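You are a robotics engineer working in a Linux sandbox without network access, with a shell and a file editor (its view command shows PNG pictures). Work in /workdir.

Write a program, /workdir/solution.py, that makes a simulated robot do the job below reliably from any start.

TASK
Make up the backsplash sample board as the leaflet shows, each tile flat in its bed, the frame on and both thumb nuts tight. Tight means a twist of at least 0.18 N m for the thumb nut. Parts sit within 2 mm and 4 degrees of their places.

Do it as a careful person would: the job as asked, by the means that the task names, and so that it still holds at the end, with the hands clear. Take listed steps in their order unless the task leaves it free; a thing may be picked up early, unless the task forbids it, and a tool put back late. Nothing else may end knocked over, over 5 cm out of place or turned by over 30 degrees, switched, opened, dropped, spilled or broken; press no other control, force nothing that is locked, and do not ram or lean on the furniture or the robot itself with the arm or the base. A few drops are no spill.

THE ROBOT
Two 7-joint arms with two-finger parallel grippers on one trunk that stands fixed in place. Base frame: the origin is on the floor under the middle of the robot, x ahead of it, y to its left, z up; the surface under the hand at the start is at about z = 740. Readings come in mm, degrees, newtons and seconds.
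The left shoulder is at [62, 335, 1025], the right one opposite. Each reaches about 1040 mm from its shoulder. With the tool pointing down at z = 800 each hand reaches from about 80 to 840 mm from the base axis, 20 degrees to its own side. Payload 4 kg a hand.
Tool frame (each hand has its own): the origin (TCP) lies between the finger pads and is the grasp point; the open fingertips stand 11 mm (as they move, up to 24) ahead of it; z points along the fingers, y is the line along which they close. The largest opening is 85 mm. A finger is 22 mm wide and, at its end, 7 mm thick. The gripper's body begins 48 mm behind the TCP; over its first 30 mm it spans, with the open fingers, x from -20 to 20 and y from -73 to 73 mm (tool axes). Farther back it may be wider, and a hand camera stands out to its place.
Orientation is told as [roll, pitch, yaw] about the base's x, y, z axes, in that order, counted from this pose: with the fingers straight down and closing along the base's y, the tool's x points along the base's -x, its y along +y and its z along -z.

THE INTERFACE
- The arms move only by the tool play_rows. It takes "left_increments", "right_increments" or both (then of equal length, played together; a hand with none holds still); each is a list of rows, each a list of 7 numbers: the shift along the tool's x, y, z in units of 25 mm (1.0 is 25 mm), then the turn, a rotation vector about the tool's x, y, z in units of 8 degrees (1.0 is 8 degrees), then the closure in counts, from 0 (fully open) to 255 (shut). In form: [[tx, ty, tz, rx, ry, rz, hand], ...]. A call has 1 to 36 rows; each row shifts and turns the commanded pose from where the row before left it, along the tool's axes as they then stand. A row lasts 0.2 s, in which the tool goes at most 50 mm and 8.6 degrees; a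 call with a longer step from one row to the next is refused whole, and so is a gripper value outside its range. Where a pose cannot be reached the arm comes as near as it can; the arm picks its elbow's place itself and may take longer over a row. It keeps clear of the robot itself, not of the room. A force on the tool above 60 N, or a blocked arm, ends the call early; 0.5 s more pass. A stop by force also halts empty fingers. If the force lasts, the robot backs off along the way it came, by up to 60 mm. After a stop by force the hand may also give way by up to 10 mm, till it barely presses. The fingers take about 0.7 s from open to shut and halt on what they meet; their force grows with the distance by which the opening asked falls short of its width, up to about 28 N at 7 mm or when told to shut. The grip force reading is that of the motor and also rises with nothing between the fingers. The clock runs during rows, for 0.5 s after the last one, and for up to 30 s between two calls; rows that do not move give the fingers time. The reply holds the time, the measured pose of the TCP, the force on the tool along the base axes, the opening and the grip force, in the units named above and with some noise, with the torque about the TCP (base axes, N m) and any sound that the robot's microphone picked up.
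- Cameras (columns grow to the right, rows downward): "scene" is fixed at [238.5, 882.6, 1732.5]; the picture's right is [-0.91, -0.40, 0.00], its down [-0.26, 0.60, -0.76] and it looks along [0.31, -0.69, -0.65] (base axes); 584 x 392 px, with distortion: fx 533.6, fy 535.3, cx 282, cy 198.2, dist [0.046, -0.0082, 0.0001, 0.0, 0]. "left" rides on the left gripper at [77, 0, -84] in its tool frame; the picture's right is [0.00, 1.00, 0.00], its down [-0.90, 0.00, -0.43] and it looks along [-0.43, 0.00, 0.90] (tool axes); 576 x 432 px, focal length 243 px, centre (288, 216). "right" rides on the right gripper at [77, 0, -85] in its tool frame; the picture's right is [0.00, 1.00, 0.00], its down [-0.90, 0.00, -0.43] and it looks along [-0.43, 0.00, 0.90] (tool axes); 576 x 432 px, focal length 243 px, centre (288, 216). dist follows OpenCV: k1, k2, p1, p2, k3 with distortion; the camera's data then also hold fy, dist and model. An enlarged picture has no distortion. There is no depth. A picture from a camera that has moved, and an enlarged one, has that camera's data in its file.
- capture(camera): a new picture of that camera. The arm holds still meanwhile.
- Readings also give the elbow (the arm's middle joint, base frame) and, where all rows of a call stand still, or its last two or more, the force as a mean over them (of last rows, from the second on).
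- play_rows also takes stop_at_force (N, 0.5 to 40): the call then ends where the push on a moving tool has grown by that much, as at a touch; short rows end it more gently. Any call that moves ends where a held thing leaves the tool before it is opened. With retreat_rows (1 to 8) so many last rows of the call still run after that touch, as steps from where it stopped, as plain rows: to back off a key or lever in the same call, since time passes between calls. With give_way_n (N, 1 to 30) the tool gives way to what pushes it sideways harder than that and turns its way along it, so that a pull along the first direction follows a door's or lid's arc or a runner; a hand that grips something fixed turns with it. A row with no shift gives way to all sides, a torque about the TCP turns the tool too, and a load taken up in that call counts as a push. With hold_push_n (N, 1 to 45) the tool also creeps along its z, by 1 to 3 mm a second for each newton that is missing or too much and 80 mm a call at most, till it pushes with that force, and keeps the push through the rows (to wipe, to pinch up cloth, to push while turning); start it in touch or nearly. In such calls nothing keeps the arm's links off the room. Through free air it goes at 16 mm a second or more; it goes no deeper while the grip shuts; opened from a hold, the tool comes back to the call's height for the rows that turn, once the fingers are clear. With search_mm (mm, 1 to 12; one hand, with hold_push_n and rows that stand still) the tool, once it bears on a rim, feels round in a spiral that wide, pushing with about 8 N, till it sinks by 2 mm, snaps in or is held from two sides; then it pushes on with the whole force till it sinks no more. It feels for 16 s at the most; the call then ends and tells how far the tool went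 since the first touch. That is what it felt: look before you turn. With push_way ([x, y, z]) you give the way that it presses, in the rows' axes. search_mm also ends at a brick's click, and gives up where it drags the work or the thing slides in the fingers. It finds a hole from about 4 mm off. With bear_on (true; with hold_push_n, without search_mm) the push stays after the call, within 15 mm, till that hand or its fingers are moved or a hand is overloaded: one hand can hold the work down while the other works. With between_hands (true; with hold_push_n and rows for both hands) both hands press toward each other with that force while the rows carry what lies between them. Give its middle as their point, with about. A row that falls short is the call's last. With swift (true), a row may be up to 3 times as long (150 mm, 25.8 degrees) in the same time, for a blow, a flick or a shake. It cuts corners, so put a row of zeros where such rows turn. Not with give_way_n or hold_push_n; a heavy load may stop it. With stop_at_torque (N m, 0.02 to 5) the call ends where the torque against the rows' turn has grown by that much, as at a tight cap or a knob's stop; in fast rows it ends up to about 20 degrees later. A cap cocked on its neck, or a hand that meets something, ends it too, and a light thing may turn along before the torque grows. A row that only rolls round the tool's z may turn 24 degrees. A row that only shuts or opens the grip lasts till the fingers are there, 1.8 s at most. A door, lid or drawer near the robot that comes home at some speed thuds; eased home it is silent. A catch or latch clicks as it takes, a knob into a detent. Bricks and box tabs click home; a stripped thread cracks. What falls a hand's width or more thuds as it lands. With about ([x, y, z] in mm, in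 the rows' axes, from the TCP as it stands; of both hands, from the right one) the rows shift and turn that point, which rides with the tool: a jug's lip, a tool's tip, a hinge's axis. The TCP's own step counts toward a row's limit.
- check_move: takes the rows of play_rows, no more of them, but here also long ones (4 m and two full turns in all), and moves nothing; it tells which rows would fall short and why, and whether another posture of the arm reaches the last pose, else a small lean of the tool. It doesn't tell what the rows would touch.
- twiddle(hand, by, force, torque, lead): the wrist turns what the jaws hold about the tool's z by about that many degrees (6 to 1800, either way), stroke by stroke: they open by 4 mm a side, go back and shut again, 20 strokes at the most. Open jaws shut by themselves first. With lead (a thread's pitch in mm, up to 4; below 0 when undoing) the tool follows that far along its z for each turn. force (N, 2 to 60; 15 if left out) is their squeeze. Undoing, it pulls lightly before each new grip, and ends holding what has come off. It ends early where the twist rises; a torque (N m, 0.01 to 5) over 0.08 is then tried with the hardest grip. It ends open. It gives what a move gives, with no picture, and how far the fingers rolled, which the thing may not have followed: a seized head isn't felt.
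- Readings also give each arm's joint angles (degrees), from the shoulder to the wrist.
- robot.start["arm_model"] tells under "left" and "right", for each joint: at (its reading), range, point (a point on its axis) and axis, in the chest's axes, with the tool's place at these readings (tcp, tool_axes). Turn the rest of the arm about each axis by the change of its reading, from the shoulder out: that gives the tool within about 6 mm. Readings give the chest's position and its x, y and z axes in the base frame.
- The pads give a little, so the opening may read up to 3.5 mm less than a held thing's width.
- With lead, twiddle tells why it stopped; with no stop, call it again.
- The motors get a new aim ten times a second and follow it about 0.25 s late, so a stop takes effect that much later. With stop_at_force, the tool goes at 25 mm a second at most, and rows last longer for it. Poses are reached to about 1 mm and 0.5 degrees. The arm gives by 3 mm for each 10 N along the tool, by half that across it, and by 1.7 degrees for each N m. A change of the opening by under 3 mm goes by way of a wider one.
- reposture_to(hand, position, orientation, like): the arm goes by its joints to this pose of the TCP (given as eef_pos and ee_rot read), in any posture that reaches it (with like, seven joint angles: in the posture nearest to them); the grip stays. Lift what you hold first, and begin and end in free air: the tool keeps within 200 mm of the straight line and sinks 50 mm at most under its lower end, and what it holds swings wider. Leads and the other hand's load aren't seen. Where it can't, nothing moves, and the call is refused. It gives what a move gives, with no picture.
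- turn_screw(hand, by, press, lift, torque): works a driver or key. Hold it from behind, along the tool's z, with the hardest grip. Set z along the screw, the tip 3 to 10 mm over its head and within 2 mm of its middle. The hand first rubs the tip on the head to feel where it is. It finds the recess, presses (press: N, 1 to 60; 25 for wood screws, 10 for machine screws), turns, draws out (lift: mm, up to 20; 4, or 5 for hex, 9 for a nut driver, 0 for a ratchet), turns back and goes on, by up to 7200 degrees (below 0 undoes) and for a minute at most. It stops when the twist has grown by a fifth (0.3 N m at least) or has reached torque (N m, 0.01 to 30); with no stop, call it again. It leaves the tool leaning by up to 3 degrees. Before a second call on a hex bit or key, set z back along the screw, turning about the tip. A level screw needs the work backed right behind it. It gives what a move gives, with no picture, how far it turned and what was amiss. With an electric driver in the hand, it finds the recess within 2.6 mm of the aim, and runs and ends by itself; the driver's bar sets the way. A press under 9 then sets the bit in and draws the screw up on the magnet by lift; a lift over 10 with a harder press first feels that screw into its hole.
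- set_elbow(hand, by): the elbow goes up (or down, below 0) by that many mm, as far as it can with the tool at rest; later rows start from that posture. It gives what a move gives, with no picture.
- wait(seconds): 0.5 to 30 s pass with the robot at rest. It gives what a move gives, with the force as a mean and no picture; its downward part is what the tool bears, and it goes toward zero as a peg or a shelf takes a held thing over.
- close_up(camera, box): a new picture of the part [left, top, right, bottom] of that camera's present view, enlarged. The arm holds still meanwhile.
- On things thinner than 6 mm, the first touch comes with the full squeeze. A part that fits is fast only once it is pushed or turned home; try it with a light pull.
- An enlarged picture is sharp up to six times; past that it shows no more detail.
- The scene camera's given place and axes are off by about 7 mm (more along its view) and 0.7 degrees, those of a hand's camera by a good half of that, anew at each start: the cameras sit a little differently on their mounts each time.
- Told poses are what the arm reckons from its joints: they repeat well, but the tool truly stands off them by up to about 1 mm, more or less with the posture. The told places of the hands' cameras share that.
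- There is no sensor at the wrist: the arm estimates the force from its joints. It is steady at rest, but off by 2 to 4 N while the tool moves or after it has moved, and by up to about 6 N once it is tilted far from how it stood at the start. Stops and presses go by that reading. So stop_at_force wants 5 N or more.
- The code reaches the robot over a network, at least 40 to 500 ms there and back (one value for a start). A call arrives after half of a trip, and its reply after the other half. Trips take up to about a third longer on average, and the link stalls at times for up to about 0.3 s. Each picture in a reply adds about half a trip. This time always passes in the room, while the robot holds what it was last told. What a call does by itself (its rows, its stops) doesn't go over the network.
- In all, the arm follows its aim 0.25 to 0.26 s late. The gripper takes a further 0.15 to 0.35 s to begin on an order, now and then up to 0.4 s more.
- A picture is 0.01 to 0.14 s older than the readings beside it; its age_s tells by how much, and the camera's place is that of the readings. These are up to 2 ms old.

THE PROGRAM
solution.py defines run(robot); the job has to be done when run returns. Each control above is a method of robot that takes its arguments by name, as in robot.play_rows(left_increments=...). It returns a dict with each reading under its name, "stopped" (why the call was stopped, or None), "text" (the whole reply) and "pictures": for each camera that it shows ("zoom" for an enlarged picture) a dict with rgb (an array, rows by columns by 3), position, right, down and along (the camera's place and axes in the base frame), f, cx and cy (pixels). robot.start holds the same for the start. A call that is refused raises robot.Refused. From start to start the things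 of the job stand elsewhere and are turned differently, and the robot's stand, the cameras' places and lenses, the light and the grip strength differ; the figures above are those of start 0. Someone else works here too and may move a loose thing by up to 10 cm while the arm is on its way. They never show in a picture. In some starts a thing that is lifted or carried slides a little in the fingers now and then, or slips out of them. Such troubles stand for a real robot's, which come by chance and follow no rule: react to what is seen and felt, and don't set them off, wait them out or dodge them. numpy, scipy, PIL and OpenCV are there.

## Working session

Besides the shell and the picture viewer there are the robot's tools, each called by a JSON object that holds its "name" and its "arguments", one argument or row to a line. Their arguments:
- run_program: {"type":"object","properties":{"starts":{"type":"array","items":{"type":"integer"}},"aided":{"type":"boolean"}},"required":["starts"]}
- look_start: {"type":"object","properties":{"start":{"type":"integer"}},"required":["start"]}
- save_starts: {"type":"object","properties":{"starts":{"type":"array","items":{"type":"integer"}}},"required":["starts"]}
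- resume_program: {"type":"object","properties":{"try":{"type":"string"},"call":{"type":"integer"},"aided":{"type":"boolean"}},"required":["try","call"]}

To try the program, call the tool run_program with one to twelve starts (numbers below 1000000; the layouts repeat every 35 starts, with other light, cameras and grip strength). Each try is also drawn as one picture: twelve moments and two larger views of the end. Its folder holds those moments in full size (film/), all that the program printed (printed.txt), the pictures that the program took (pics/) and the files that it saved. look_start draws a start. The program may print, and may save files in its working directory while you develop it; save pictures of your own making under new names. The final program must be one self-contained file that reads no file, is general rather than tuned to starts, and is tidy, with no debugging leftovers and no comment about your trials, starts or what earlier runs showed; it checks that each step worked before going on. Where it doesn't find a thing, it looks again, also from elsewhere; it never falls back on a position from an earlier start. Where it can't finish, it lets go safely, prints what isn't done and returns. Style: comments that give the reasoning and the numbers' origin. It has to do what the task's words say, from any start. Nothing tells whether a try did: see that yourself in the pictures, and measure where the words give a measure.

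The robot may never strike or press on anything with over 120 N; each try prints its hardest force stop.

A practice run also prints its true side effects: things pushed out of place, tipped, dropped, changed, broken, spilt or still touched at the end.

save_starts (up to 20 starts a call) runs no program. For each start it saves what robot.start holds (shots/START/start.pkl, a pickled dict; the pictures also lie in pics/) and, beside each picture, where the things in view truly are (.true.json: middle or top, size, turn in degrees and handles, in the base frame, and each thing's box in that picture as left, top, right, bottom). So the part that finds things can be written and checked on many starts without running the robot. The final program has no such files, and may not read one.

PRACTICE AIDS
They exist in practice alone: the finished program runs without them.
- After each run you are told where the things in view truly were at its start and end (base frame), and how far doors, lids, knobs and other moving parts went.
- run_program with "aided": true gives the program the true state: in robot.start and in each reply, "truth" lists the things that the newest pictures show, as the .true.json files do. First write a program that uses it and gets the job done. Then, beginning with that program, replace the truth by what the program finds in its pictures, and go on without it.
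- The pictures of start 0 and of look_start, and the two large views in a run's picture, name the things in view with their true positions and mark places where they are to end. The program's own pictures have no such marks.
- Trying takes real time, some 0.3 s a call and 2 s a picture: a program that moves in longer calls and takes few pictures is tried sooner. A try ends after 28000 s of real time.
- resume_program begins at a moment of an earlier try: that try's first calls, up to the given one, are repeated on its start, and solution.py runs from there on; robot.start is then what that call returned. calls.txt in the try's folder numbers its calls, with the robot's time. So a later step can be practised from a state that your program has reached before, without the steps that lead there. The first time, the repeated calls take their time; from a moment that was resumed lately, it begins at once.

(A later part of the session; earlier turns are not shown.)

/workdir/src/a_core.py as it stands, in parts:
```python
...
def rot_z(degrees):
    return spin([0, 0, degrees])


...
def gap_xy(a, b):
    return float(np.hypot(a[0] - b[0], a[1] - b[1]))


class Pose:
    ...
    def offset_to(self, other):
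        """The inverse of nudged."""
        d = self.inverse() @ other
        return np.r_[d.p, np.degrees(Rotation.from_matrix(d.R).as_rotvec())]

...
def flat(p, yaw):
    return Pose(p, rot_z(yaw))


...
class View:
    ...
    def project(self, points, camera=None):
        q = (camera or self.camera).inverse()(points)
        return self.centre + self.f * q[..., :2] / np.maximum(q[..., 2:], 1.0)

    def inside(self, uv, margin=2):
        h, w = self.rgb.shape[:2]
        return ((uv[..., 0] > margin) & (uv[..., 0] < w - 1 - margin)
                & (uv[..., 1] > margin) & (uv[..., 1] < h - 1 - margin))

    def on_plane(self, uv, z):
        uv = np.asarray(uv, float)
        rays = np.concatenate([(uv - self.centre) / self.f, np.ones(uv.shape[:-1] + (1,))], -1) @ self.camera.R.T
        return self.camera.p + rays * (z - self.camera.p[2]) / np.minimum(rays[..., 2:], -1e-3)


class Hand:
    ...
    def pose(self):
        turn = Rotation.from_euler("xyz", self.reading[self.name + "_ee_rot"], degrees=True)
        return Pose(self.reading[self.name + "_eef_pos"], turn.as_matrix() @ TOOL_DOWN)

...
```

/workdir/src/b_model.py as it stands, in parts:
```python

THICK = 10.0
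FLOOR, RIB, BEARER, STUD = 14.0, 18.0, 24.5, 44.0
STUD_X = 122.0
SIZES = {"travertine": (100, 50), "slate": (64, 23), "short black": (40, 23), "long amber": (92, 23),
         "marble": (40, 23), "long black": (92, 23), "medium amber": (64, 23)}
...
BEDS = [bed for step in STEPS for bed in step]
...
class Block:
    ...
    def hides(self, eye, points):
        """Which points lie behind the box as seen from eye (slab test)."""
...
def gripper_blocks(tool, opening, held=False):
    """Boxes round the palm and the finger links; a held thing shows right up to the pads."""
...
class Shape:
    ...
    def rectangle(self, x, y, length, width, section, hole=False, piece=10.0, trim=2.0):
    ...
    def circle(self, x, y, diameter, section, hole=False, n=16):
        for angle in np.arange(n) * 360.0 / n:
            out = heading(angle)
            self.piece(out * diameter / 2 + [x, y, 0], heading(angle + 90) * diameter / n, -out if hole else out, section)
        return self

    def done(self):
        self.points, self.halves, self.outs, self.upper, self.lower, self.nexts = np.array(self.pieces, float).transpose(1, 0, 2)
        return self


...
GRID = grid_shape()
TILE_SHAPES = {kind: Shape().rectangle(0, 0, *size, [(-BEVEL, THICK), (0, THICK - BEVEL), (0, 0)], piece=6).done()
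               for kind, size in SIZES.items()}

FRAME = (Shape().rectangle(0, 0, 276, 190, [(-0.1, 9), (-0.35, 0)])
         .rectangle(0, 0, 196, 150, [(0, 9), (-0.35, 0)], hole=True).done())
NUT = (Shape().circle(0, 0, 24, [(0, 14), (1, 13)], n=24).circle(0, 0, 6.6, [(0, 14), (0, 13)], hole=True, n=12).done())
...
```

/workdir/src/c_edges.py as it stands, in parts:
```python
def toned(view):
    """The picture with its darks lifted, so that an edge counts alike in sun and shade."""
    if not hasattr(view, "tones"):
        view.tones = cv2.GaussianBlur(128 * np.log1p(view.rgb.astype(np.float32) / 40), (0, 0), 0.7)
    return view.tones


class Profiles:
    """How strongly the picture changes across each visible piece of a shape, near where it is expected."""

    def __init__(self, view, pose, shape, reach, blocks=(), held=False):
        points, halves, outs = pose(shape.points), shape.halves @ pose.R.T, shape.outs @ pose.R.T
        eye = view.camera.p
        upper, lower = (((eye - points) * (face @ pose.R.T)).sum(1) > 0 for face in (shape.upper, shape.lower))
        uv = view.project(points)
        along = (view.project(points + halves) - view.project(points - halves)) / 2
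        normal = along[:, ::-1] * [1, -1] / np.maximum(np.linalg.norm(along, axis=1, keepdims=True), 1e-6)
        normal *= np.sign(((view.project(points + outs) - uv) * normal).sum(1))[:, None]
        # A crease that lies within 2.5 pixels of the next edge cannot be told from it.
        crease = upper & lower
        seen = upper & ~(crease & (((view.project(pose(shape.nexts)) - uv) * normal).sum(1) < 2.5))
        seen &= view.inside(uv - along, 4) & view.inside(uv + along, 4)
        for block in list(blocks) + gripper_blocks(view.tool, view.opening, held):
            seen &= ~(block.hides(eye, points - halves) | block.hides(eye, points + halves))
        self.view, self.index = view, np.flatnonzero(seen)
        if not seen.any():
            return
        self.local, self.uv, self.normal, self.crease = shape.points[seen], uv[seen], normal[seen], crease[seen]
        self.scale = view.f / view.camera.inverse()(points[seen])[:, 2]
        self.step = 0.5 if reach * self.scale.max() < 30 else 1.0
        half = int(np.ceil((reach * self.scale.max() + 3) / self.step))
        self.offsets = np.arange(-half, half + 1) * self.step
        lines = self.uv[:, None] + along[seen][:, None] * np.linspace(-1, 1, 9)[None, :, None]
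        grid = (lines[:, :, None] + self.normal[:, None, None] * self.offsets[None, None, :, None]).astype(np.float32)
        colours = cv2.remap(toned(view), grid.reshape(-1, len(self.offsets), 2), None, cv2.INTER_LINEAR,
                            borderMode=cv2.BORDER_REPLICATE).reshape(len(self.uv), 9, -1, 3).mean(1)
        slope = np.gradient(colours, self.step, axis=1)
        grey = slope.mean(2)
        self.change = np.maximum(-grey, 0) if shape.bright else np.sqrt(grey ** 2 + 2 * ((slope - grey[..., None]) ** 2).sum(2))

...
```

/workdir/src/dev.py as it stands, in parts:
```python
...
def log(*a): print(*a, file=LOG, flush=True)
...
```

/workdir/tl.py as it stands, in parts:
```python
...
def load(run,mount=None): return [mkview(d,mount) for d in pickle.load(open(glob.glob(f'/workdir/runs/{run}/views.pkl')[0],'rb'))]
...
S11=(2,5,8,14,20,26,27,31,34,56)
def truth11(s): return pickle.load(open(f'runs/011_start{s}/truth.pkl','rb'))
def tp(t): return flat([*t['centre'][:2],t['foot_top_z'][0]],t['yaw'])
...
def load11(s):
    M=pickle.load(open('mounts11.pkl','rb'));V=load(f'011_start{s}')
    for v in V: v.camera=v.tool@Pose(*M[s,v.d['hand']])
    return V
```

```bash
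cd /workdir
python3 - <<'E'
s=open('src/b_model.py').read()
s=s.replace("THICK = 10.0\nFLOOR, RIB, BEARER, STUD = 14.0, 18.0, 24.5, 44.0","TABLE = 740.0\nTHICK = 10.0\nFLOOR, RIB, BEARER, STUD = 14.0, 18.0, 24.3, 44.0")
s=s.replace("[(-0.1, 9), (-0.35, 0)])","[(-0.5, 9), (0, 8.4), (-0.3, 0)])").replace("196, 150, [(0, 9), (-0.35, 0)]","196, 150, [(-0.5, 9), (0, 8.4), (-0.3, 0)]")
s=s.replace('''        self.points, self.halves, self.outs, self.upper, self.lower, self.nexts = np.array(self.pieces, float).transpose(1, 0, 2)
''','''        self.points, self.halves, self.outs, self.upper, self.lower, self.nexts = np.array(self.pieces, float).transpose(1, 0, 2)
        self.on_top = self.upper[:, 2] > 0.999
''')
open('src/b_model.py','w').write(s)
E
cat > src/d_survey.py <<'E'


CELL = 2.0
CORNER = np.array([420.0, -880.0])
CELLS = (320, 880)
BINS = 16


def cell_of(points):
    index = np.rint((np.asarray(points)[..., :2] - CORNER) / CELL).astype(int)
    return np.clip(index[..., 0], 0, CELLS[0] - 1), np.clip(index[..., 1], 0, CELLS[1] - 1)


def footprint(pose, length, width):
    """The cells under a rectangle."""
    rows, columns = cell_of(pose(np.array([[1, 1, 0], [1, -1, 0], [-1, -1, 0], [-1, 1, 0]]) * [length / 2, width / 2, 0]))
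    return cv2.fillConvexPoly(np.zeros(CELLS, np.uint8), np.c_[columns, rows].astype(np.int32), 1) > 0


class Plan:
    """The survey pictures joined into one view from above, true to scale at one height."""

    def __init__(self, views, z):
        self.z = z
        xy = CORNER + CELL * np.stack(np.indices(CELLS), -1)
        places = np.dstack([xy, np.full(CELLS, z)])
        self.rgb = np.zeros(CELLS + (3,), np.float32)
        slopes = np.zeros((2,) + self.rgb.shape, np.float32)
        nearest = np.full(CELLS, np.inf)
        for view in views:
            uv = view.project(places).astype(np.float32)
            off = np.where(view.inside(uv, 4), np.linalg.norm(xy - view.on_plane(view.centre, z)[:2], axis=-1), np.inf)
            taken = off < nearest
            for block in gripper_blocks(view.tool, view.opening):
                taken[taken] = ~block.hides(view.camera.p, places[taken])
            nearest[taken] = off[taken]
            self.rgb[taken] = cv2.remap(view.rgb, uv, None, cv2.INTER_LINEAR)[taken]
            slopes[:, taken] = np.array(np.gradient(cv2.remap(toned(view), uv, None, cv2.INTER_LINEAR), axis=(0, 1)))[:, taken]
        self.seen = np.isfinite(nearest)
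        self.change = np.array([contrast(slopes[0] * np.float32(np.cos(a)) + slopes[1] * np.float32(np.sin(a)))
                                for a in np.arange(BINS) * np.pi / BINS])

    def match(self, shape, yaws, slack=1):
        """For each cell, how well the shape's top outline fits there, and at which yaw."""
        strongest = self.change.max(0)
        pad = 100
        edges = [np.pad(cv2.blur(cv2.dilate((c / (c + 5) * (c / (strongest + 1e-3)) ** 4), np.ones((2 * slack + 1,) * 2)), (3, 3)), pad)
                 for c in self.change]
        points, outs = shape.points[shape.on_top], shape.outs[shape.on_top]
        side_of = np.rint(np.arctan2(outs[:, 1], outs[:, 0]) / (np.pi / 2)).astype(int) % 4
        best, turn = np.zeros(CELLS, np.float32), np.zeros(CELLS, np.float32)
        for yaw in yaws:
            sides = np.zeros((4,) + CELLS, np.float32)
            steps = np.rint(points @ rot_z(yaw).T / CELL).astype(int) + pad
            bins = np.rint((np.arctan2(outs[:, 1], outs[:, 0]) + np.radians(yaw)) / np.pi * BINS).astype(int) % BINS
            for (i, j, _), k, side in zip(steps, bins, side_of):
                sides[side] += edges[k][i:i + CELLS[0], j:j + CELLS[1]]
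            sides /= np.bincount(side_of).astype(np.float32)[:, None, None]
            score = np.sqrt(sides.mean(0) * sides.min(0))
            turn[score > best] = yaw
            best = np.maximum(best, score)
        return best, turn

    def candidates(self, shape, yaws, most, slack=1, within=True):
        """The best separate matches, as (score, pose of the shape)."""
        score, turn = self.match(shape, yaws, slack)
        score = cv2.blur(score, (3, 3)) * within
        height = self.z - shape.points[:, 2].max()
        found = []
        for _ in range(most):
            i, j = np.unravel_index(score.argmax(), CELLS)
            found.append((float(score[i, j]), flat(np.r_[CORNER + CELL * np.array([i, j]), height], turn[i, j])))
            cv2.circle(score, (int(j), int(i)), 8, 0, -1)
        return found

    def colours(self, pose, length, width):
        return self.rgb[footprint(pose, length, width) & self.seen]
E
python3 - <<'E'
s=open('/workdir/src/c_edges.py').read()
s=s.replace('''class Profiles:''','''def contrast(slope):
    """The size of a change of colour; a change of hue counts more than one of brightness, which shadows cause too."""
    grey = slope.mean(-1)
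    return np.sqrt(grey ** 2 + 2 * ((slope - grey[..., None]) ** 2).sum(-1))


class Profiles:''')
s=s.replace('''        grey = slope.mean(2)
        self.change = np.maximum(-grey, 0) if shape.bright else np.sqrt(grey ** 2 + 2 * ((slope - grey[..., None]) ** 2).sum(2))''','''        self.change = np.maximum(-slope.mean(2), 0) if shape.bright else contrast(slope)''')
open('/workdir/src/c_edges.py','w').write(s)
E
cat > t3.py <<'E'
from tl import *
KIND=[b[0] for b in BEDS]
data=[]
for s in S11:
    t0=time.time();T=truth11(s)
    V0=[v for v in load(f'011_start{s}') if v.tag=='survey']
    pl=Plan(V0,758);c=pl.candidates(GRID,range(0,360,3),2,slack=1)
    print(s,'board',[(round(a,2),np.round(tp(T[0]).offset_to(p)[[0,1,5]]).tolist()) for a,p in c],round(time.time()-t0,1))
    V=[v for v in load11(s) if v.tag=='survey'];pl=Plan(V,750)
    F=[tp(t) for t in T if 'frame' in t['name']][0]
    c=pl.candidates(FRAME,range(0,180,2),2);print('  frame',[(round(a,2),np.round(F.offset_to(p)[[0,1,5]]).tolist()) for a,p in c])
    free=~footprint(tp(T[0]),280,194)
    for kind in('travertine','slate','marble','long black','nut'):
        sh=NUT if kind=='nut' else TILE_SHAPES[kind];l,w=SIZES.get(kind,(26,26));row=[]
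        for a,p in pl.candidates(sh,range(0,180,4) if kind!='nut' else[0],7,within=free):
            m=[i for i,t in enumerate(T) if gap_xy(t['centre'],p.p)<5 and abs(t['size'][0]-l)<3]
            row.append(f'{a:.2f}'+('*' if m else ''))
            k=18 if kind=='nut' else 8
            col=pl.colours(p,l-k*(kind!='nut')-10*(kind=='nut'),w-k*(kind!='nut')-10*(kind=='nut'));ring=pl.rgb[footprint(p,l+40,w+40)&~footprint(p,l+24,w+24)]
            if m: data.append((KIND[m[0]-1] if m[0]<11 else 'nut',np.median(col,0),np.median(ring,0)))
        print('  ',kind,' '.join(row),end=';')
    print(round(time.time()-t0,1))
for k in sorted(set(d[0] for d in data)):
    c=np.array([d[1] for d in data if d[0]==k])+4;r=np.array([d[2] for d in data if d[0]==k])+4
    f=lambda x:np.round([x.min(),np.median(x),x.max()],2)
    print(k,len(c),'r/b',f(np.log(c[:,0]/c[:,2])),'r/g',f(np.log(c[:,0]/c[:,1])),'lum',f(c.mean(1)),'rel',f(np.log(c.mean(1)/r.mean(1))),'ring r/b',f(np.log(r[:,0]/r[:,2])))
E
python3 t3.py
```

```text
2 board [(0.83, [0.0, -5.0, -0.0]), (0.55, [1.0, -21.0, -9.0])] 3.6
  frame [(0.67, [0.0, -2.0, 179.0]), (0.62, [45.0, -286.0, 99.0])]
   travertine 0.80* 0.77* 0.75* 0.73* 0.67 0.67 0.66;   slate 0.85* 0.66 0.65* 0.64 0.63 0.63 0.62;   marble 0.81* 0.78* 0.70 0.69 0.67 0.66 0.65;   long black 0.80* 0.79* 0.70 0.69 0.69 0.68 0.68;   nut 0.84* 0.82* 0.72 0.59 0.58 0.57 0.56;6.7
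5 board [(0.8, [0.0, -2.0, 1.0]), (0.54, [0.0, -26.0, -179.0])] 3.5
  frame [(0.73, [2.0, -1.0, 1.0]), (0.62, [-47.0, -251.0, 167.0])]
   travertine 0.76* 0.74* 0.74* 0.74* 0.67 0.67 0.65;   slate 0.86* 0.71 0.68* 0.67 0.66 0.64 0.64;   marble 0.80* 0.75* 0.74 0.73 0.71 0.70 0.70;   long black 0.84* 0.81* 0.71 0.71 0.70 0.69 0.66;   nut 0.82* 0.81* 0.65 0.64 0.62 0.61 0.60;6.3
8 board [(0.81, [-1.0, 1.0, 1.0]), (0.54, [-1.0, 27.0, 1.0])] 3.6
  frame [(0.71, [1.0, -4.0, -1.0]), (0.63, [32.0, -279.0, 89.0])]
   travertine 0.79* 0.77* 0.76 0.76* 0.71 0.70 0.69;   slate 0.82* 0.78 0.73 0.71 0.69 0.69 0.68;   marble 0.80 0.80* 0.80 0.80* 0.78 0.72 0.72;   long black 0.78* 0.76* 0.71 0.71 0.70 0.70 0.70;   nut 0.84* 0.83* 0.71 0.69 0.68 0.67 0.67;6.8
14 board [(0.83, [2.0, -0.0, -0.0]), (0.55, [107.0, 1.0, -0.0])] 3.4
  frame [(0.71, [2.0, -2.0, -180.0]), (0.62, [-8.0, -265.0, 16.0])]
   travertine 0.77* 0.77* 0.77* 0.74* 0.70 0.70 0.69;   slate 0.86* 0.70 0.69 0.67 0.65 0.65 0.64;   marble 0.76* 0.75 0.72 0.68 0.68 0.67 0.67;   long black 0.83* 0.79* 0.72 0.70 0.70 0.70 0.67;   nut 0.82* 0.81* 0.69 0.66 0.64 0.59 0.55;6.9
20 board [(0.81, [-5.0, 1.0, -0.0]), (0.54, [-7.0, -15.0, -9.0])] 3.4
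  frame [(0.64, [1.0, -1.0, -1.0]), (0.63, [30.0, -302.0, 89.0])]
   travertine 0.82* 0.80* 0.80* 0.76* 0.72 0.71 0.67;   slate 0.85* 0.75 0.75* 0.69 0.69 0.68 0.67;   marble 0.77* 0.77 0.77 0.76 0.76* 0.72 0.72;   long black 0.84* 0.80* 0.76 0.72 0.72 0.71 0.71;   nut 0.84* 0.84* 0.65 0.64 0.64 0.63 0.63;6.4
26 board [(0.82, [2.0, -0.0, -1.0]), (0.55, [0.0, 16.0, 8.0])] 3.8
  frame [(0.71, [1.0, -4.0, 0.0]), (0.65, [-61.0, -256.0, 92.0])]
   travertine 0.79* 0.79* 0.78* 0.74 0.72 0.71 0.69;   slate 0.80* 0.69* 0.68 0.66 0.66 0.65 0.64;   marble 0.81* 0.78* 0.76 0.75 0.75 0.74 0.71;   long black 0.84* 0.79 0.73 0.72 0.72 0.70 0.70;   nut 0.81* 0.80* 0.75 0.62 0.57 0.57 0.56;6.6
27 board [(0.82, [0.0, -4.0, 2.0]), (0.55, [-0.0, -20.0, -7.0])] 3.1
  frame [(0.72, [0.0, 0.0, -1.0]), (0.67, [-0.0, -20.0, -1.0])]
   travertine 0.79* 0.78* 0.76* 0.75* 0.69 0.69 0.66;   slate 0.81* 0.79 0.76 0.75* 0.72 0.69 0.69;   marble 0.83* 0.80* 0.75 0.74 0.73 0.73 0.73;   long black 0.82* 0.80* 0.73 0.72 0.71 0.70 0.70;   nut 0.84* 0.81* 0.71 0.70 0.68 0.67 0.65;6.0
31 board [(0.82, [-2.0, 2.0, 0.0]), (0.55, [-1.0, -24.0, 180.0])] 3.3
  frame [(0.68, [-0.0, -2.0, -1.0]), (0.6, [-74.0, -295.0, 91.0])]
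   travertine 0.81* 0.80* 0.79* 0.77* 0.72 0.71 0.67;   slate 0.85* 0.76 0.73 0.71 0.70 0.70 0.69;   marble 0.80* 0.77* 0.74 0.72 0.71 0.70 0.70;   long black 0.85* 0.80* 0.73 0.72 0.72 0.71 0.70;   nut 0.84* 0.77* 0.70 0.67 0.67 0.66 0.66;6.0
34 board [(0.82, [-2.0, -2.0, -0.0]), (0.56, [-1.0, -26.0, 180.0])] 3.2
  frame [(0.72, [-1.0, -2.0, -1.0]), (0.65, [-1.0, -20.0, -1.0])]
   travertine 0.79* 0.79* 0.79* 0.78* 0.73 0.72 0.69;   slate 0.83* 0.68* 0.68 0.66 0.63 0.63 0.62;   marble 0.82* 0.79* 0.75 0.73 0.71 0.69 0.69;   long black 0.83* 0.81* 0.74 0.73 0.71 0.70 0.69;   nut 0.84* 0.77* 0.63 0.61 0.61 0.60 0.57;6.0
56 board [(0.83, [-3.0, -1.0, 0.0]), (0.58, [-5.0, -17.0, -6.0])] 3.5
  frame [(0.68, [-1.0, -2.0, 179.0]), (0.63, [15.0, -298.0, 15.0])]
   travertine 0.83* 0.81* 0.80* 0.76* 0.72 0.67 0.65;   slate 0.84* 0.65 0.65 0.64 0.63 0.63 0.62;   marble 0.78* 0.76* 0.72 0.68 0.67 0.67 0.66;   long black 0.83* 0.83* 0.69 0.69 0.69 0.69 0.68;   nut 0.83* 0.79* 0.61 0.59 0.58 0.57 0.57;6.2
long amber 10 r/b [0.86 0.97 1.11] r/g [0.38 0.44 0.52] lum [ 80.33  94.5  110.  ] rel [-0.63 -0.59 -0.1 ] ring r/b [-0.27 -0.14 -0.03]
long black 9 r/b [-0.38 -0.24 -0.07] r/g [-0.18 -0.1   0.  ] lum [32.67 36.67 44.33] rel [-1.54 -1.43 -1.29] ring r/b [-0.29 -0.15 -0.03]
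marble 10 r/b [-0.1  -0.05  0.06] r/g [-0.06 -0.04  0.04] lum [233.33 247.33 258.67] rel [0.18 0.39 0.46] ring r/b [-0.25 -0.15 -0.04]
medium amber 10 r/b [0.91 1.06 1.14] r/g [0.41 0.47 0.52] lum [ 57.    81.33 109.  ] rel [-0.67 -0.58 -0.45] ring r/b [-0.33 -0.15 -0.04]
nut 20 r/b [0.37 1.44 1.68] r/g [-0.03  0.29  0.36] lum [ 41.33  76.   215.67] rel [-0.93 -0.34  0.57] ring r/b [-0.27 -0.01  0.16]
short black 9 r/b [-0.35 -0.21 -0.02] r/g [-0.15 -0.07  0.02] lum [22.67 43.   65.67] rel [-1.49 -1.32 -1.03] ring r/b [-0.27 -0.16 -0.05]
slate 6 r/b [-0.38 -0.25 -0.17] r/g [-0.21 -0.14 -0.09] lum [134.67 164.67 183.  ] rel [-0.11 -0.07  0.04] ring r/b [-0.25 -0.13 -0.05]
travertine 38 r/b [-0.05  0.1   0.23] r/g [-0.09 -0.    0.08] lum [167.67 204.33 225.33] rel [0.23 0.28 0.38] ring r/b [-0.34 -0.17 -0.02]
```

```bash
cd /workdir && ls && wc -l src/*.py
```

```text
ba0.py
ba1.py
exp1.py
exp2.py
exp3.py
lay.py
lib0.py
mont.py
mounts11.pkl
pics
q0.pkl
runs
sheet.py
shots
solution.py
src
start0
t1.py
t2.py
t3.py
tab.py
tl.py
  271 src/a_core.py
  134 src/b_model.py
  162 src/c_edges.py
   77 src/d_survey.py
   23 src/dev.py
  667 total
```

```bash
cd /workdir && cat src/a_core.py src/b_model.py
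```

```text
import itertools

import cv2
import numpy as np
from scipy.optimize import least_squares
from scipy.spatial.transform import Rotation

UP = np.array([0.0, 0.0, 1.0])
TOOL_DOWN = np.diag([-1.0, 1.0, -1.0])


class Trouble(Exception):
    """A step did not work out; the caller may look again and retry."""


def unit(v):
    v = np.asarray(v, float)
    return v / max(np.linalg.norm(v), 1e-9)


def spin(vector):
    """Rotation matrix of a rotation vector in degrees."""
    return Rotation.from_rotvec(np.radians(np.asarray(vector, float))).as_matrix()


def rot_z(degrees):
    return spin([0, 0, degrees])


def heading(degrees):
    return np.array([np.cos(np.radians(degrees)), np.sin(np.radians(degrees)), 0.0])


def azimuth(v):
    return float(np.degrees(np.arctan2(v[1], v[0])))


def wrap(degrees, period=360.0):
    return (degrees + period / 2) % period - period / 2


def at_height(p, z):
    return np.array([p[0], p[1], z], float)


def gap_xy(a, b):
    return float(np.hypot(a[0] - b[0], a[1] - b[1]))


class Pose:
    """A rigid placement: origin p and axes R (columns)."""

    def __init__(self, p, R=None):
        self.p = np.array(p, float)
        self.R = np.eye(3) if R is None else np.array(R, float)

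    def __matmul__(self, other):
        return Pose(self.p + self.R @ other.p, self.R @ other.R)

    def __call__(self, points):
        return np.asarray(points, float) @ self.R.T + self.p

    def inverse(self):
        return Pose(-self.R.T @ self.p, self.R.T)

    def shifted(self, by):
        return Pose(self.p + by, self.R)

    def raised(self, by):
        return self.shifted(UP * by)

    def nudged(self, q):
        """Shifted by q[:3] (mm) and turned by q[3:] (degrees) in its own axes."""
        return self @ Pose(q[:3], spin(q[3:6]))

    def offset_to(self, other):
        """The inverse of nudged."""
        d = self.inverse() @ other
        return np.r_[d.p, np.degrees(Rotation.from_matrix(d.R).as_rotvec())]

    @property
    def yaw(self):
        return azimuth(self.R[:, 0])

    @property
    def tilt(self):
        return float(np.degrees(np.arccos(min(1.0, abs(self.R[2, 2])))))


def flat(p, yaw):
    return Pose(p, rot_z(yaw))


def tool_axes(yaw, lean=(0, 0, 0)):
    """Fingers down, turned by yaw, then leant by a level rotation vector."""
    return spin(lean) @ rot_z(yaw) @ TOOL_DOWN


def yaw_and_lean(R):
    """The inverse of tool_axes."""
    axis = np.cross(UP, -R[:, 2])
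    lean = unit(axis) * np.degrees(np.arctan2(np.linalg.norm(axis), -R[2, 2]))
    return azimuth((spin(-lean) @ R @ TOOL_DOWN)[:, 0]), lean


CAMERA_PITCH = np.radians(25.5)
MOUNT = Pose([77, 0, -85], np.array([[0, 1, 0],
                                     [-np.cos(CAMERA_PITCH), 0, -np.sin(CAMERA_PITCH)],
                                     [-np.sin(CAMERA_PITCH), 0, np.cos(CAMERA_PITCH)]]).T)
PICTURE = (576, 432)


def camera_pose(picture):
    u, _, vt = np.linalg.svd(np.array([picture[k] for k in ("right", "down", "along")], float).T)
    return Pose(picture["position"], u @ vt)


class View:
    """One picture with the pose of the camera and of the tool that carries it."""

    def __init__(self, picture, tool, mount, opening):
        self.rgb = np.asarray(picture["rgb"])
        self.f = float(picture["f"])
        self.centre = np.array([picture["cx"], picture["cy"]], float) - 0.5
        self.tool = tool
        self.camera = tool @ mount
        self.opening = opening

    def project(self, points, camera=None):
        q = (camera or self.camera).inverse()(points)
        return self.centre + self.f * q[..., :2] / np.maximum(q[..., 2:], 1.0)

    def inside(self, uv, margin=2):
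        h, w = self.rgb.shape[:2]
        return ((uv[..., 0] > margin) & (uv[..., 0] < w - 1 - margin)
                & (uv[..., 1] > margin) & (uv[..., 1] < h - 1 - margin))

    def on_plane(self, uv, z):
        uv = np.asarray(uv, float)
        rays = np.concatenate([(uv - self.centre) / self.f, np.ones(uv.shape[:-1] + (1,))], -1) @ self.camera.R.T
        return self.camera.p + rays * (z - self.camera.p[2]) / np.minimum(rays[..., 2:], -1e-3)


class Hand:
    def __init__(self, robot, name):
        self.robot, self.name = robot, name
        self.side = 1 if name == "left" else -1
        self.reading = robot.start
        self.model = robot.start["arm_model"][name]
        self.chest = Pose(robot.start["chest position"], np.array(robot.start["chest axes"], float).T)
        joints = np.array(self.model["point"], float)
        self.shoulder = self.chest(joints[1])
        self.wrist_length = float(np.linalg.norm(joints[5] - self.model["tcp"]))
        self.aim = self.pose
        self.closure = 0
        self.mount = MOUNT
        picture = robot.start["pictures"][name]
        self.f = float(picture["f"])
        self.bias = self.pose.p - (camera_pose(picture) @ MOUNT.inverse()).p

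    @property
    def pose(self):
        turn = Rotation.from_euler("xyz", self.reading[self.name + "_ee_rot"], degrees=True)
        return Pose(self.reading[self.name + "_eef_pos"], turn.as_matrix() @ TOOL_DOWN)

    @property
    def opening(self):
        return float(self.reading[self.name + "_opening"])

    @property
    def force(self):
        return np.array(self.reading[self.name + "_contact_force"], float)

    @property
    def joints(self):
        return np.array(self.reading[self.name + "_joint angles"], float)

    def stretch(self, pose):
        return float(np.linalg.norm(pose.p - self.wrist_length * pose.R[:, 2] - self.shoulder))

    def unwrapped(self, pose):
        yaw, lean = yaw_and_lean(pose.R)
        return 180 + wrap(yaw - 180), lean

    def waypoints(self, start, goal, step, turn=8.0, ease=True):
        (yaw0, lean0), (yaw1, lean1) = self.unwrapped(start), self.unwrapped(goal)
        rows = max(np.linalg.norm(goal.p - start.p) / step, np.linalg.norm(UP * (yaw1 - yaw0)) / turn + np.linalg.norm(lean1 - lean0) / turn)
        pace = np.ones(max(1, int(np.ceil(rows))))
        if ease and rows > 1:
            pace = np.r_[0.35, 0.7, pace[1:], 0.7, 0.35]
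        return [Pose(start.p + s * (goal.p - start.p), tool_axes(yaw0 + s * (yaw1 - yaw0), lean0 + s * (lean1 - lean0)))
                for s in np.cumsum(pace) / pace.sum()]

    def rows(self, poses, start=None):
        rows, previous = [], start or self.aim
        for pose in poses:
            q = previous.offset_to(pose)
            rows.append([float(v) for v in np.r_[q[:3] / 25, q[3:] / 8]] + [int(self.closure)])
            previous = pose
        return rows

    def play(self, poses, **options):
        for first in range(0, len(poses), 36):
            part, start = poses[first:first + 36], self.aim
            self.reading = self.robot.play_rows(**{self.name + "_increments": self.rows(part)}, **options)
            self.aim = part[-1]
            if self.reading["stopped"]:
                self.aim = self.nearest_on([start] + part)
                return self.reading["stopped"]
        return None

    def nearest_on(self, poses):
        now = self.pose
        fine = [a.nudged(a.offset_to(b) * s) for a, b in zip(poses, poses[1:]) for s in np.linspace(0, 1, 11)]
        best = min(fine, key=lambda pose: np.linalg.norm(pose.offset_to(now)))
        return best if np.linalg.norm(best.offset_to(now)) < 3 else now

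    def go(self, *goals, step=45.0, turn=8.0, **options):
        poses, start = [], self.aim
        for goal in goals:
            poses += self.waypoints(start, goal, step, turn)
            start = goal
        stopped = self.play(poses, **options)
        if np.linalg.norm(self.aim.offset_to(self.pose)) > 4:
            self.aim = self.pose
        return stopped

    def settle(self, goal, within=0.2, tries=6):
        """Joint friction leaves the tool up to 0.5 mm short, so the aim is led on by what is missing."""
        for _ in range(tries):
            miss = self.pose.offset_to(goal)
            if np.abs(miss * [1, 1, 0.3, 0.3, 0.3, 1]).max() <= within:
                break
            self.play([self.aim.nudged(miss)])

    def unwind(self, pose):
        """Go by the joints to an elbow-up posture whose last joint is mid-range at yaw 180."""
        bearing = azimuth(pose.p - self.shoulder)
        like = [-self.side * bearing, 30, 0, 75, 0, 75, self.side * (180 + bearing - self.unwrapped(pose)[0])]
        turn = Rotation.from_matrix(pose.R @ TOOL_DOWN).as_euler("xyz", degrees=True)
        self.reading = self.robot.reposture_to(hand=self.name, position=pose.p.tolist(), orientation=turn.tolist(),
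                                               like=[float(v) for v in like])
        self.aim = self.pose

    def touch(self, way, force=6.0, step=1.0):
        return self.play(self.waypoints(self.aim, self.aim.shifted(way), step, ease=False), stop_at_force=force)

    def grip(self, closure, rows=1):
        self.closure = int(np.clip(round(closure), 0, 255))
        self.play([self.aim] * rows)

    def rest(self, seconds=0.5):
        self.reading = self.robot.wait(seconds=seconds)

    def look(self, points=None, margin=12, most=6.0):
        """A picture, enlarged as far as it can be with these points in it."""
        box = None
        if points is not None:
            q = (self.pose @ self.mount).inverse()(np.atleast_2d(points))
            size = np.array(PICTURE, float)
            uv = size / 2 + self.f * q[:, :2] / np.maximum(q[:, 2:], 1.0)
            low, high = np.clip(uv.min(0) - margin, 0, size), np.clip(uv.max(0) + margin, 0, size)
            half = size / 2 * max(1 / most, ((high - low) / size).max())
            if half[0] < 0.9 * size[0] / 2:
                middle = np.clip((low + high) / 2, half, size - half)
                box = [int(round(v)) for v in np.r_[middle - half, middle + half]]
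        if box:
            picture = self.robot.close_up(camera=self.name, box=box)["pictures"]["zoom"]
        else:
            picture = self.robot.capture(camera=self.name)["pictures"][self.name]
        return View(picture, (camera_pose(picture) @ MOUNT.inverse()).shifted(self.bias), self.mount, self.opening)


TABLE = 740.0
THICK = 10.0
FLOOR, RIB, BEARER, STUD = 14.0, 18.0, 24.3, 44.0
STUD_X = 122.0
SIZES = {"travertine": (100, 50), "slate": (64, 23), "short black": (40, 23), "long amber": (92, 23),
         "marble": (40, 23), "long black": (92, 23), "medium amber": (64, 23)}
STEPS = [[("travertine", -52, 54), ("travertine", 52, 54)],
         [("slate", -70, 13.5), ("short black", -14, 13.5), ("long amber", 56, 13.5)],
         [("marble", -82, -13.5), ("long black", -12, -13.5), ("medium amber", 70, -13.5)],
         [("travertine", -52, -54), ("travertine", 52, -54)]]
BEDS = [bed for step in STEPS for bed in step]
PLAY = 0.5


def tip_reach(opening):
    return float(np.interp(opening, [0, 11, 21, 28, 38, 52, 58, 72, 85], [24.3, 24.6, 24.3, 23.9, 22.8, 20.9, 19.6, 16.1, 11.2]))


def counts(opening):
    return (85.8 - opening) / 0.339


class Block:
    """A box, given by the pose of its middle and its full size."""

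    def __init__(self, pose, size):
        self.pose, self.half = pose, np.array(size, float) / 2

    def hides(self, eye, points):
        """Which points lie behind the box as seen from eye (slab test)."""
        back = self.pose.inverse()
        start = back(eye)
        rays = back(points) - start
        rays = np.where(np.abs(rays) < 1e-9, 1e-9, rays)
        a, b = (-self.half - start) / rays, (self.half - start) / rays
        enter, leave = np.minimum(a, b).max(-1), np.maximum(a, b).min(-1)
        return (enter < leave) & (enter < 0.995) & (leave > 0)


def span(pose, x, y, z):
    ends = np.array([x, y, z], float)
    return Block(pose @ Pose(ends.mean(1)), np.abs(ends[:, 1] - ends[:, 0]))


def gripper_blocks(tool, opening, held=False):
    """Boxes round the palm and the finger links; a held thing shows right up to the pads."""
    half, tip = opening / 2, tip_reach(opening)
    inner = half - (0.3 if held else 1.0)
    blocks = [span(tool, (-40, 40), (-42, 42), (-140, -46))]
    for s in (1, -1):
        blocks += [span(tool, (-12.5, 12.5), (s * inner, s * (half + 9)), (tip - 42, tip + 1)),
                   span(tool, (-16, 16), (s * (half + 4), s * (half + 22)), (tip - 60, tip - 12)),
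                   span(tool, (-21, 21), (s * 0.85 * half, s * (half + 38)), (-75, tip - 44)),
                   span(tool, (-21, 21), (s * 0.5 * half, s * 76), (-75, -42))]
    return blocks


class Shape:
    """Short straight pieces of a thing's edges, in the thing's own axes.

    A rim is given by its section: the corners (outward, height) of the wall from the top face down.
    """

    def __init__(self, bright=False):
        self.bright = bright
        self.pieces = []

    def piece(self, middle, half, out, section):
        corners = [middle + out * r + UP * z for r, z in section]
        faces = [UP] + [unit(out * (a[1] - b[1]) + UP * (b[0] - a[0])) for a, b in zip(section, section[1:])] + [-UP]
        for i, corner in enumerate(corners):
            self.pieces.append([corner, half, out, faces[i], faces[i + 1], corners[min(i + 1, len(corners) - 1)]])

    def rectangle(self, x, y, length, width, section, hole=False, piece=10.0, trim=2.0):
        for nx, ny in ((1, 0), (-1, 0), (0, 1), (0, -1)):
            middle, along = np.array([x + nx * length / 2, y + ny * width / 2, 0]), np.array([abs(ny), abs(nx), 0])
            run = (width if nx else length) - 2 * trim
            n = max(2, int(round(run / piece)))
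            for i in range(n):
                self.piece(middle + along * run * ((i + 0.5) / n - 0.5), along * run / n / 2,
                           np.array([nx, ny, 0]) * (-1 if hole else 1), section)
        return self

    def circle(self, x, y, diameter, section, hole=False, n=16):
        for angle in np.arange(n) * 360.0 / n:
            out = heading(angle)
            self.piece(out * diameter / 2 + [x, y, 0], heading(angle + 90) * diameter / n, -out if hole else out, section)
        return self

    def done(self):
        self.points, self.halves, self.outs, self.upper, self.lower, self.nexts = np.array(self.pieces, float).transpose(1, 0, 2)
        self.on_top = self.upper[:, 2] > 0.999
        return self


def grid_shape():
    section = [(0, RIB), (-0.35, FLOOR)]
    shape = Shape(bright=True).rectangle(0, 0, 213, 167, section)
    for kind, x, y in BEDS:
        length, width = SIZES[kind]
        shape.rectangle(x, y, length + 2 * PLAY, width + 2 * PLAY, section, hole=True, trim=3)
    return shape.done()


BEVEL = 0.9
GRID = grid_shape()
TILE_SHAPES = {kind: Shape().rectangle(0, 0, *size, [(-BEVEL, THICK), (0, THICK - BEVEL), (0, 0)], piece=6).done()
               for kind, size in SIZES.items()}


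FRAME = (Shape().rectangle(0, 0, 276, 190, [(-0.5, 9), (0, 8.4), (-0.3, 0)])
         .rectangle(0, 0, 196, 150, [(-0.5, 9), (0, 8.4), (-0.3, 0)], hole=True).done())
NUT = (Shape().circle(0, 0, 24, [(0, 14), (1, 13)], n=24).circle(0, 0, 6.6, [(0, 14), (0, 13)], hole=True, n=12).done())


def frame_blocks(pose):
    return [span(pose, (-139, 139), (s * 74, s * 96), (0, 9)) for s in (1, -1)] + \
           [span(pose, (s * 97, s * 139), (-96, 96), (0, 9)) for s in (1, -1)]


def tile_block(kind, pose, margin=0.0):
    length, width = SIZES[kind]
    return Block(pose @ Pose(UP * THICK / 2), np.array([length, width, THICK]) + 2 * margin)


def bed_pose(board, bed):
    return board @ Pose([bed[1], bed[2], FLOOR])


def bearer_blocks(board):
    return [span(board, (s * 108, s * 135.5), (-50.5, 50.5), (FLOOR, BEARER)) for s in (1, -1)] + \
           [span(board, (s * 118, s * 126), (-4, 4), (BEARER, STUD)) for s in (1, -1)]
```

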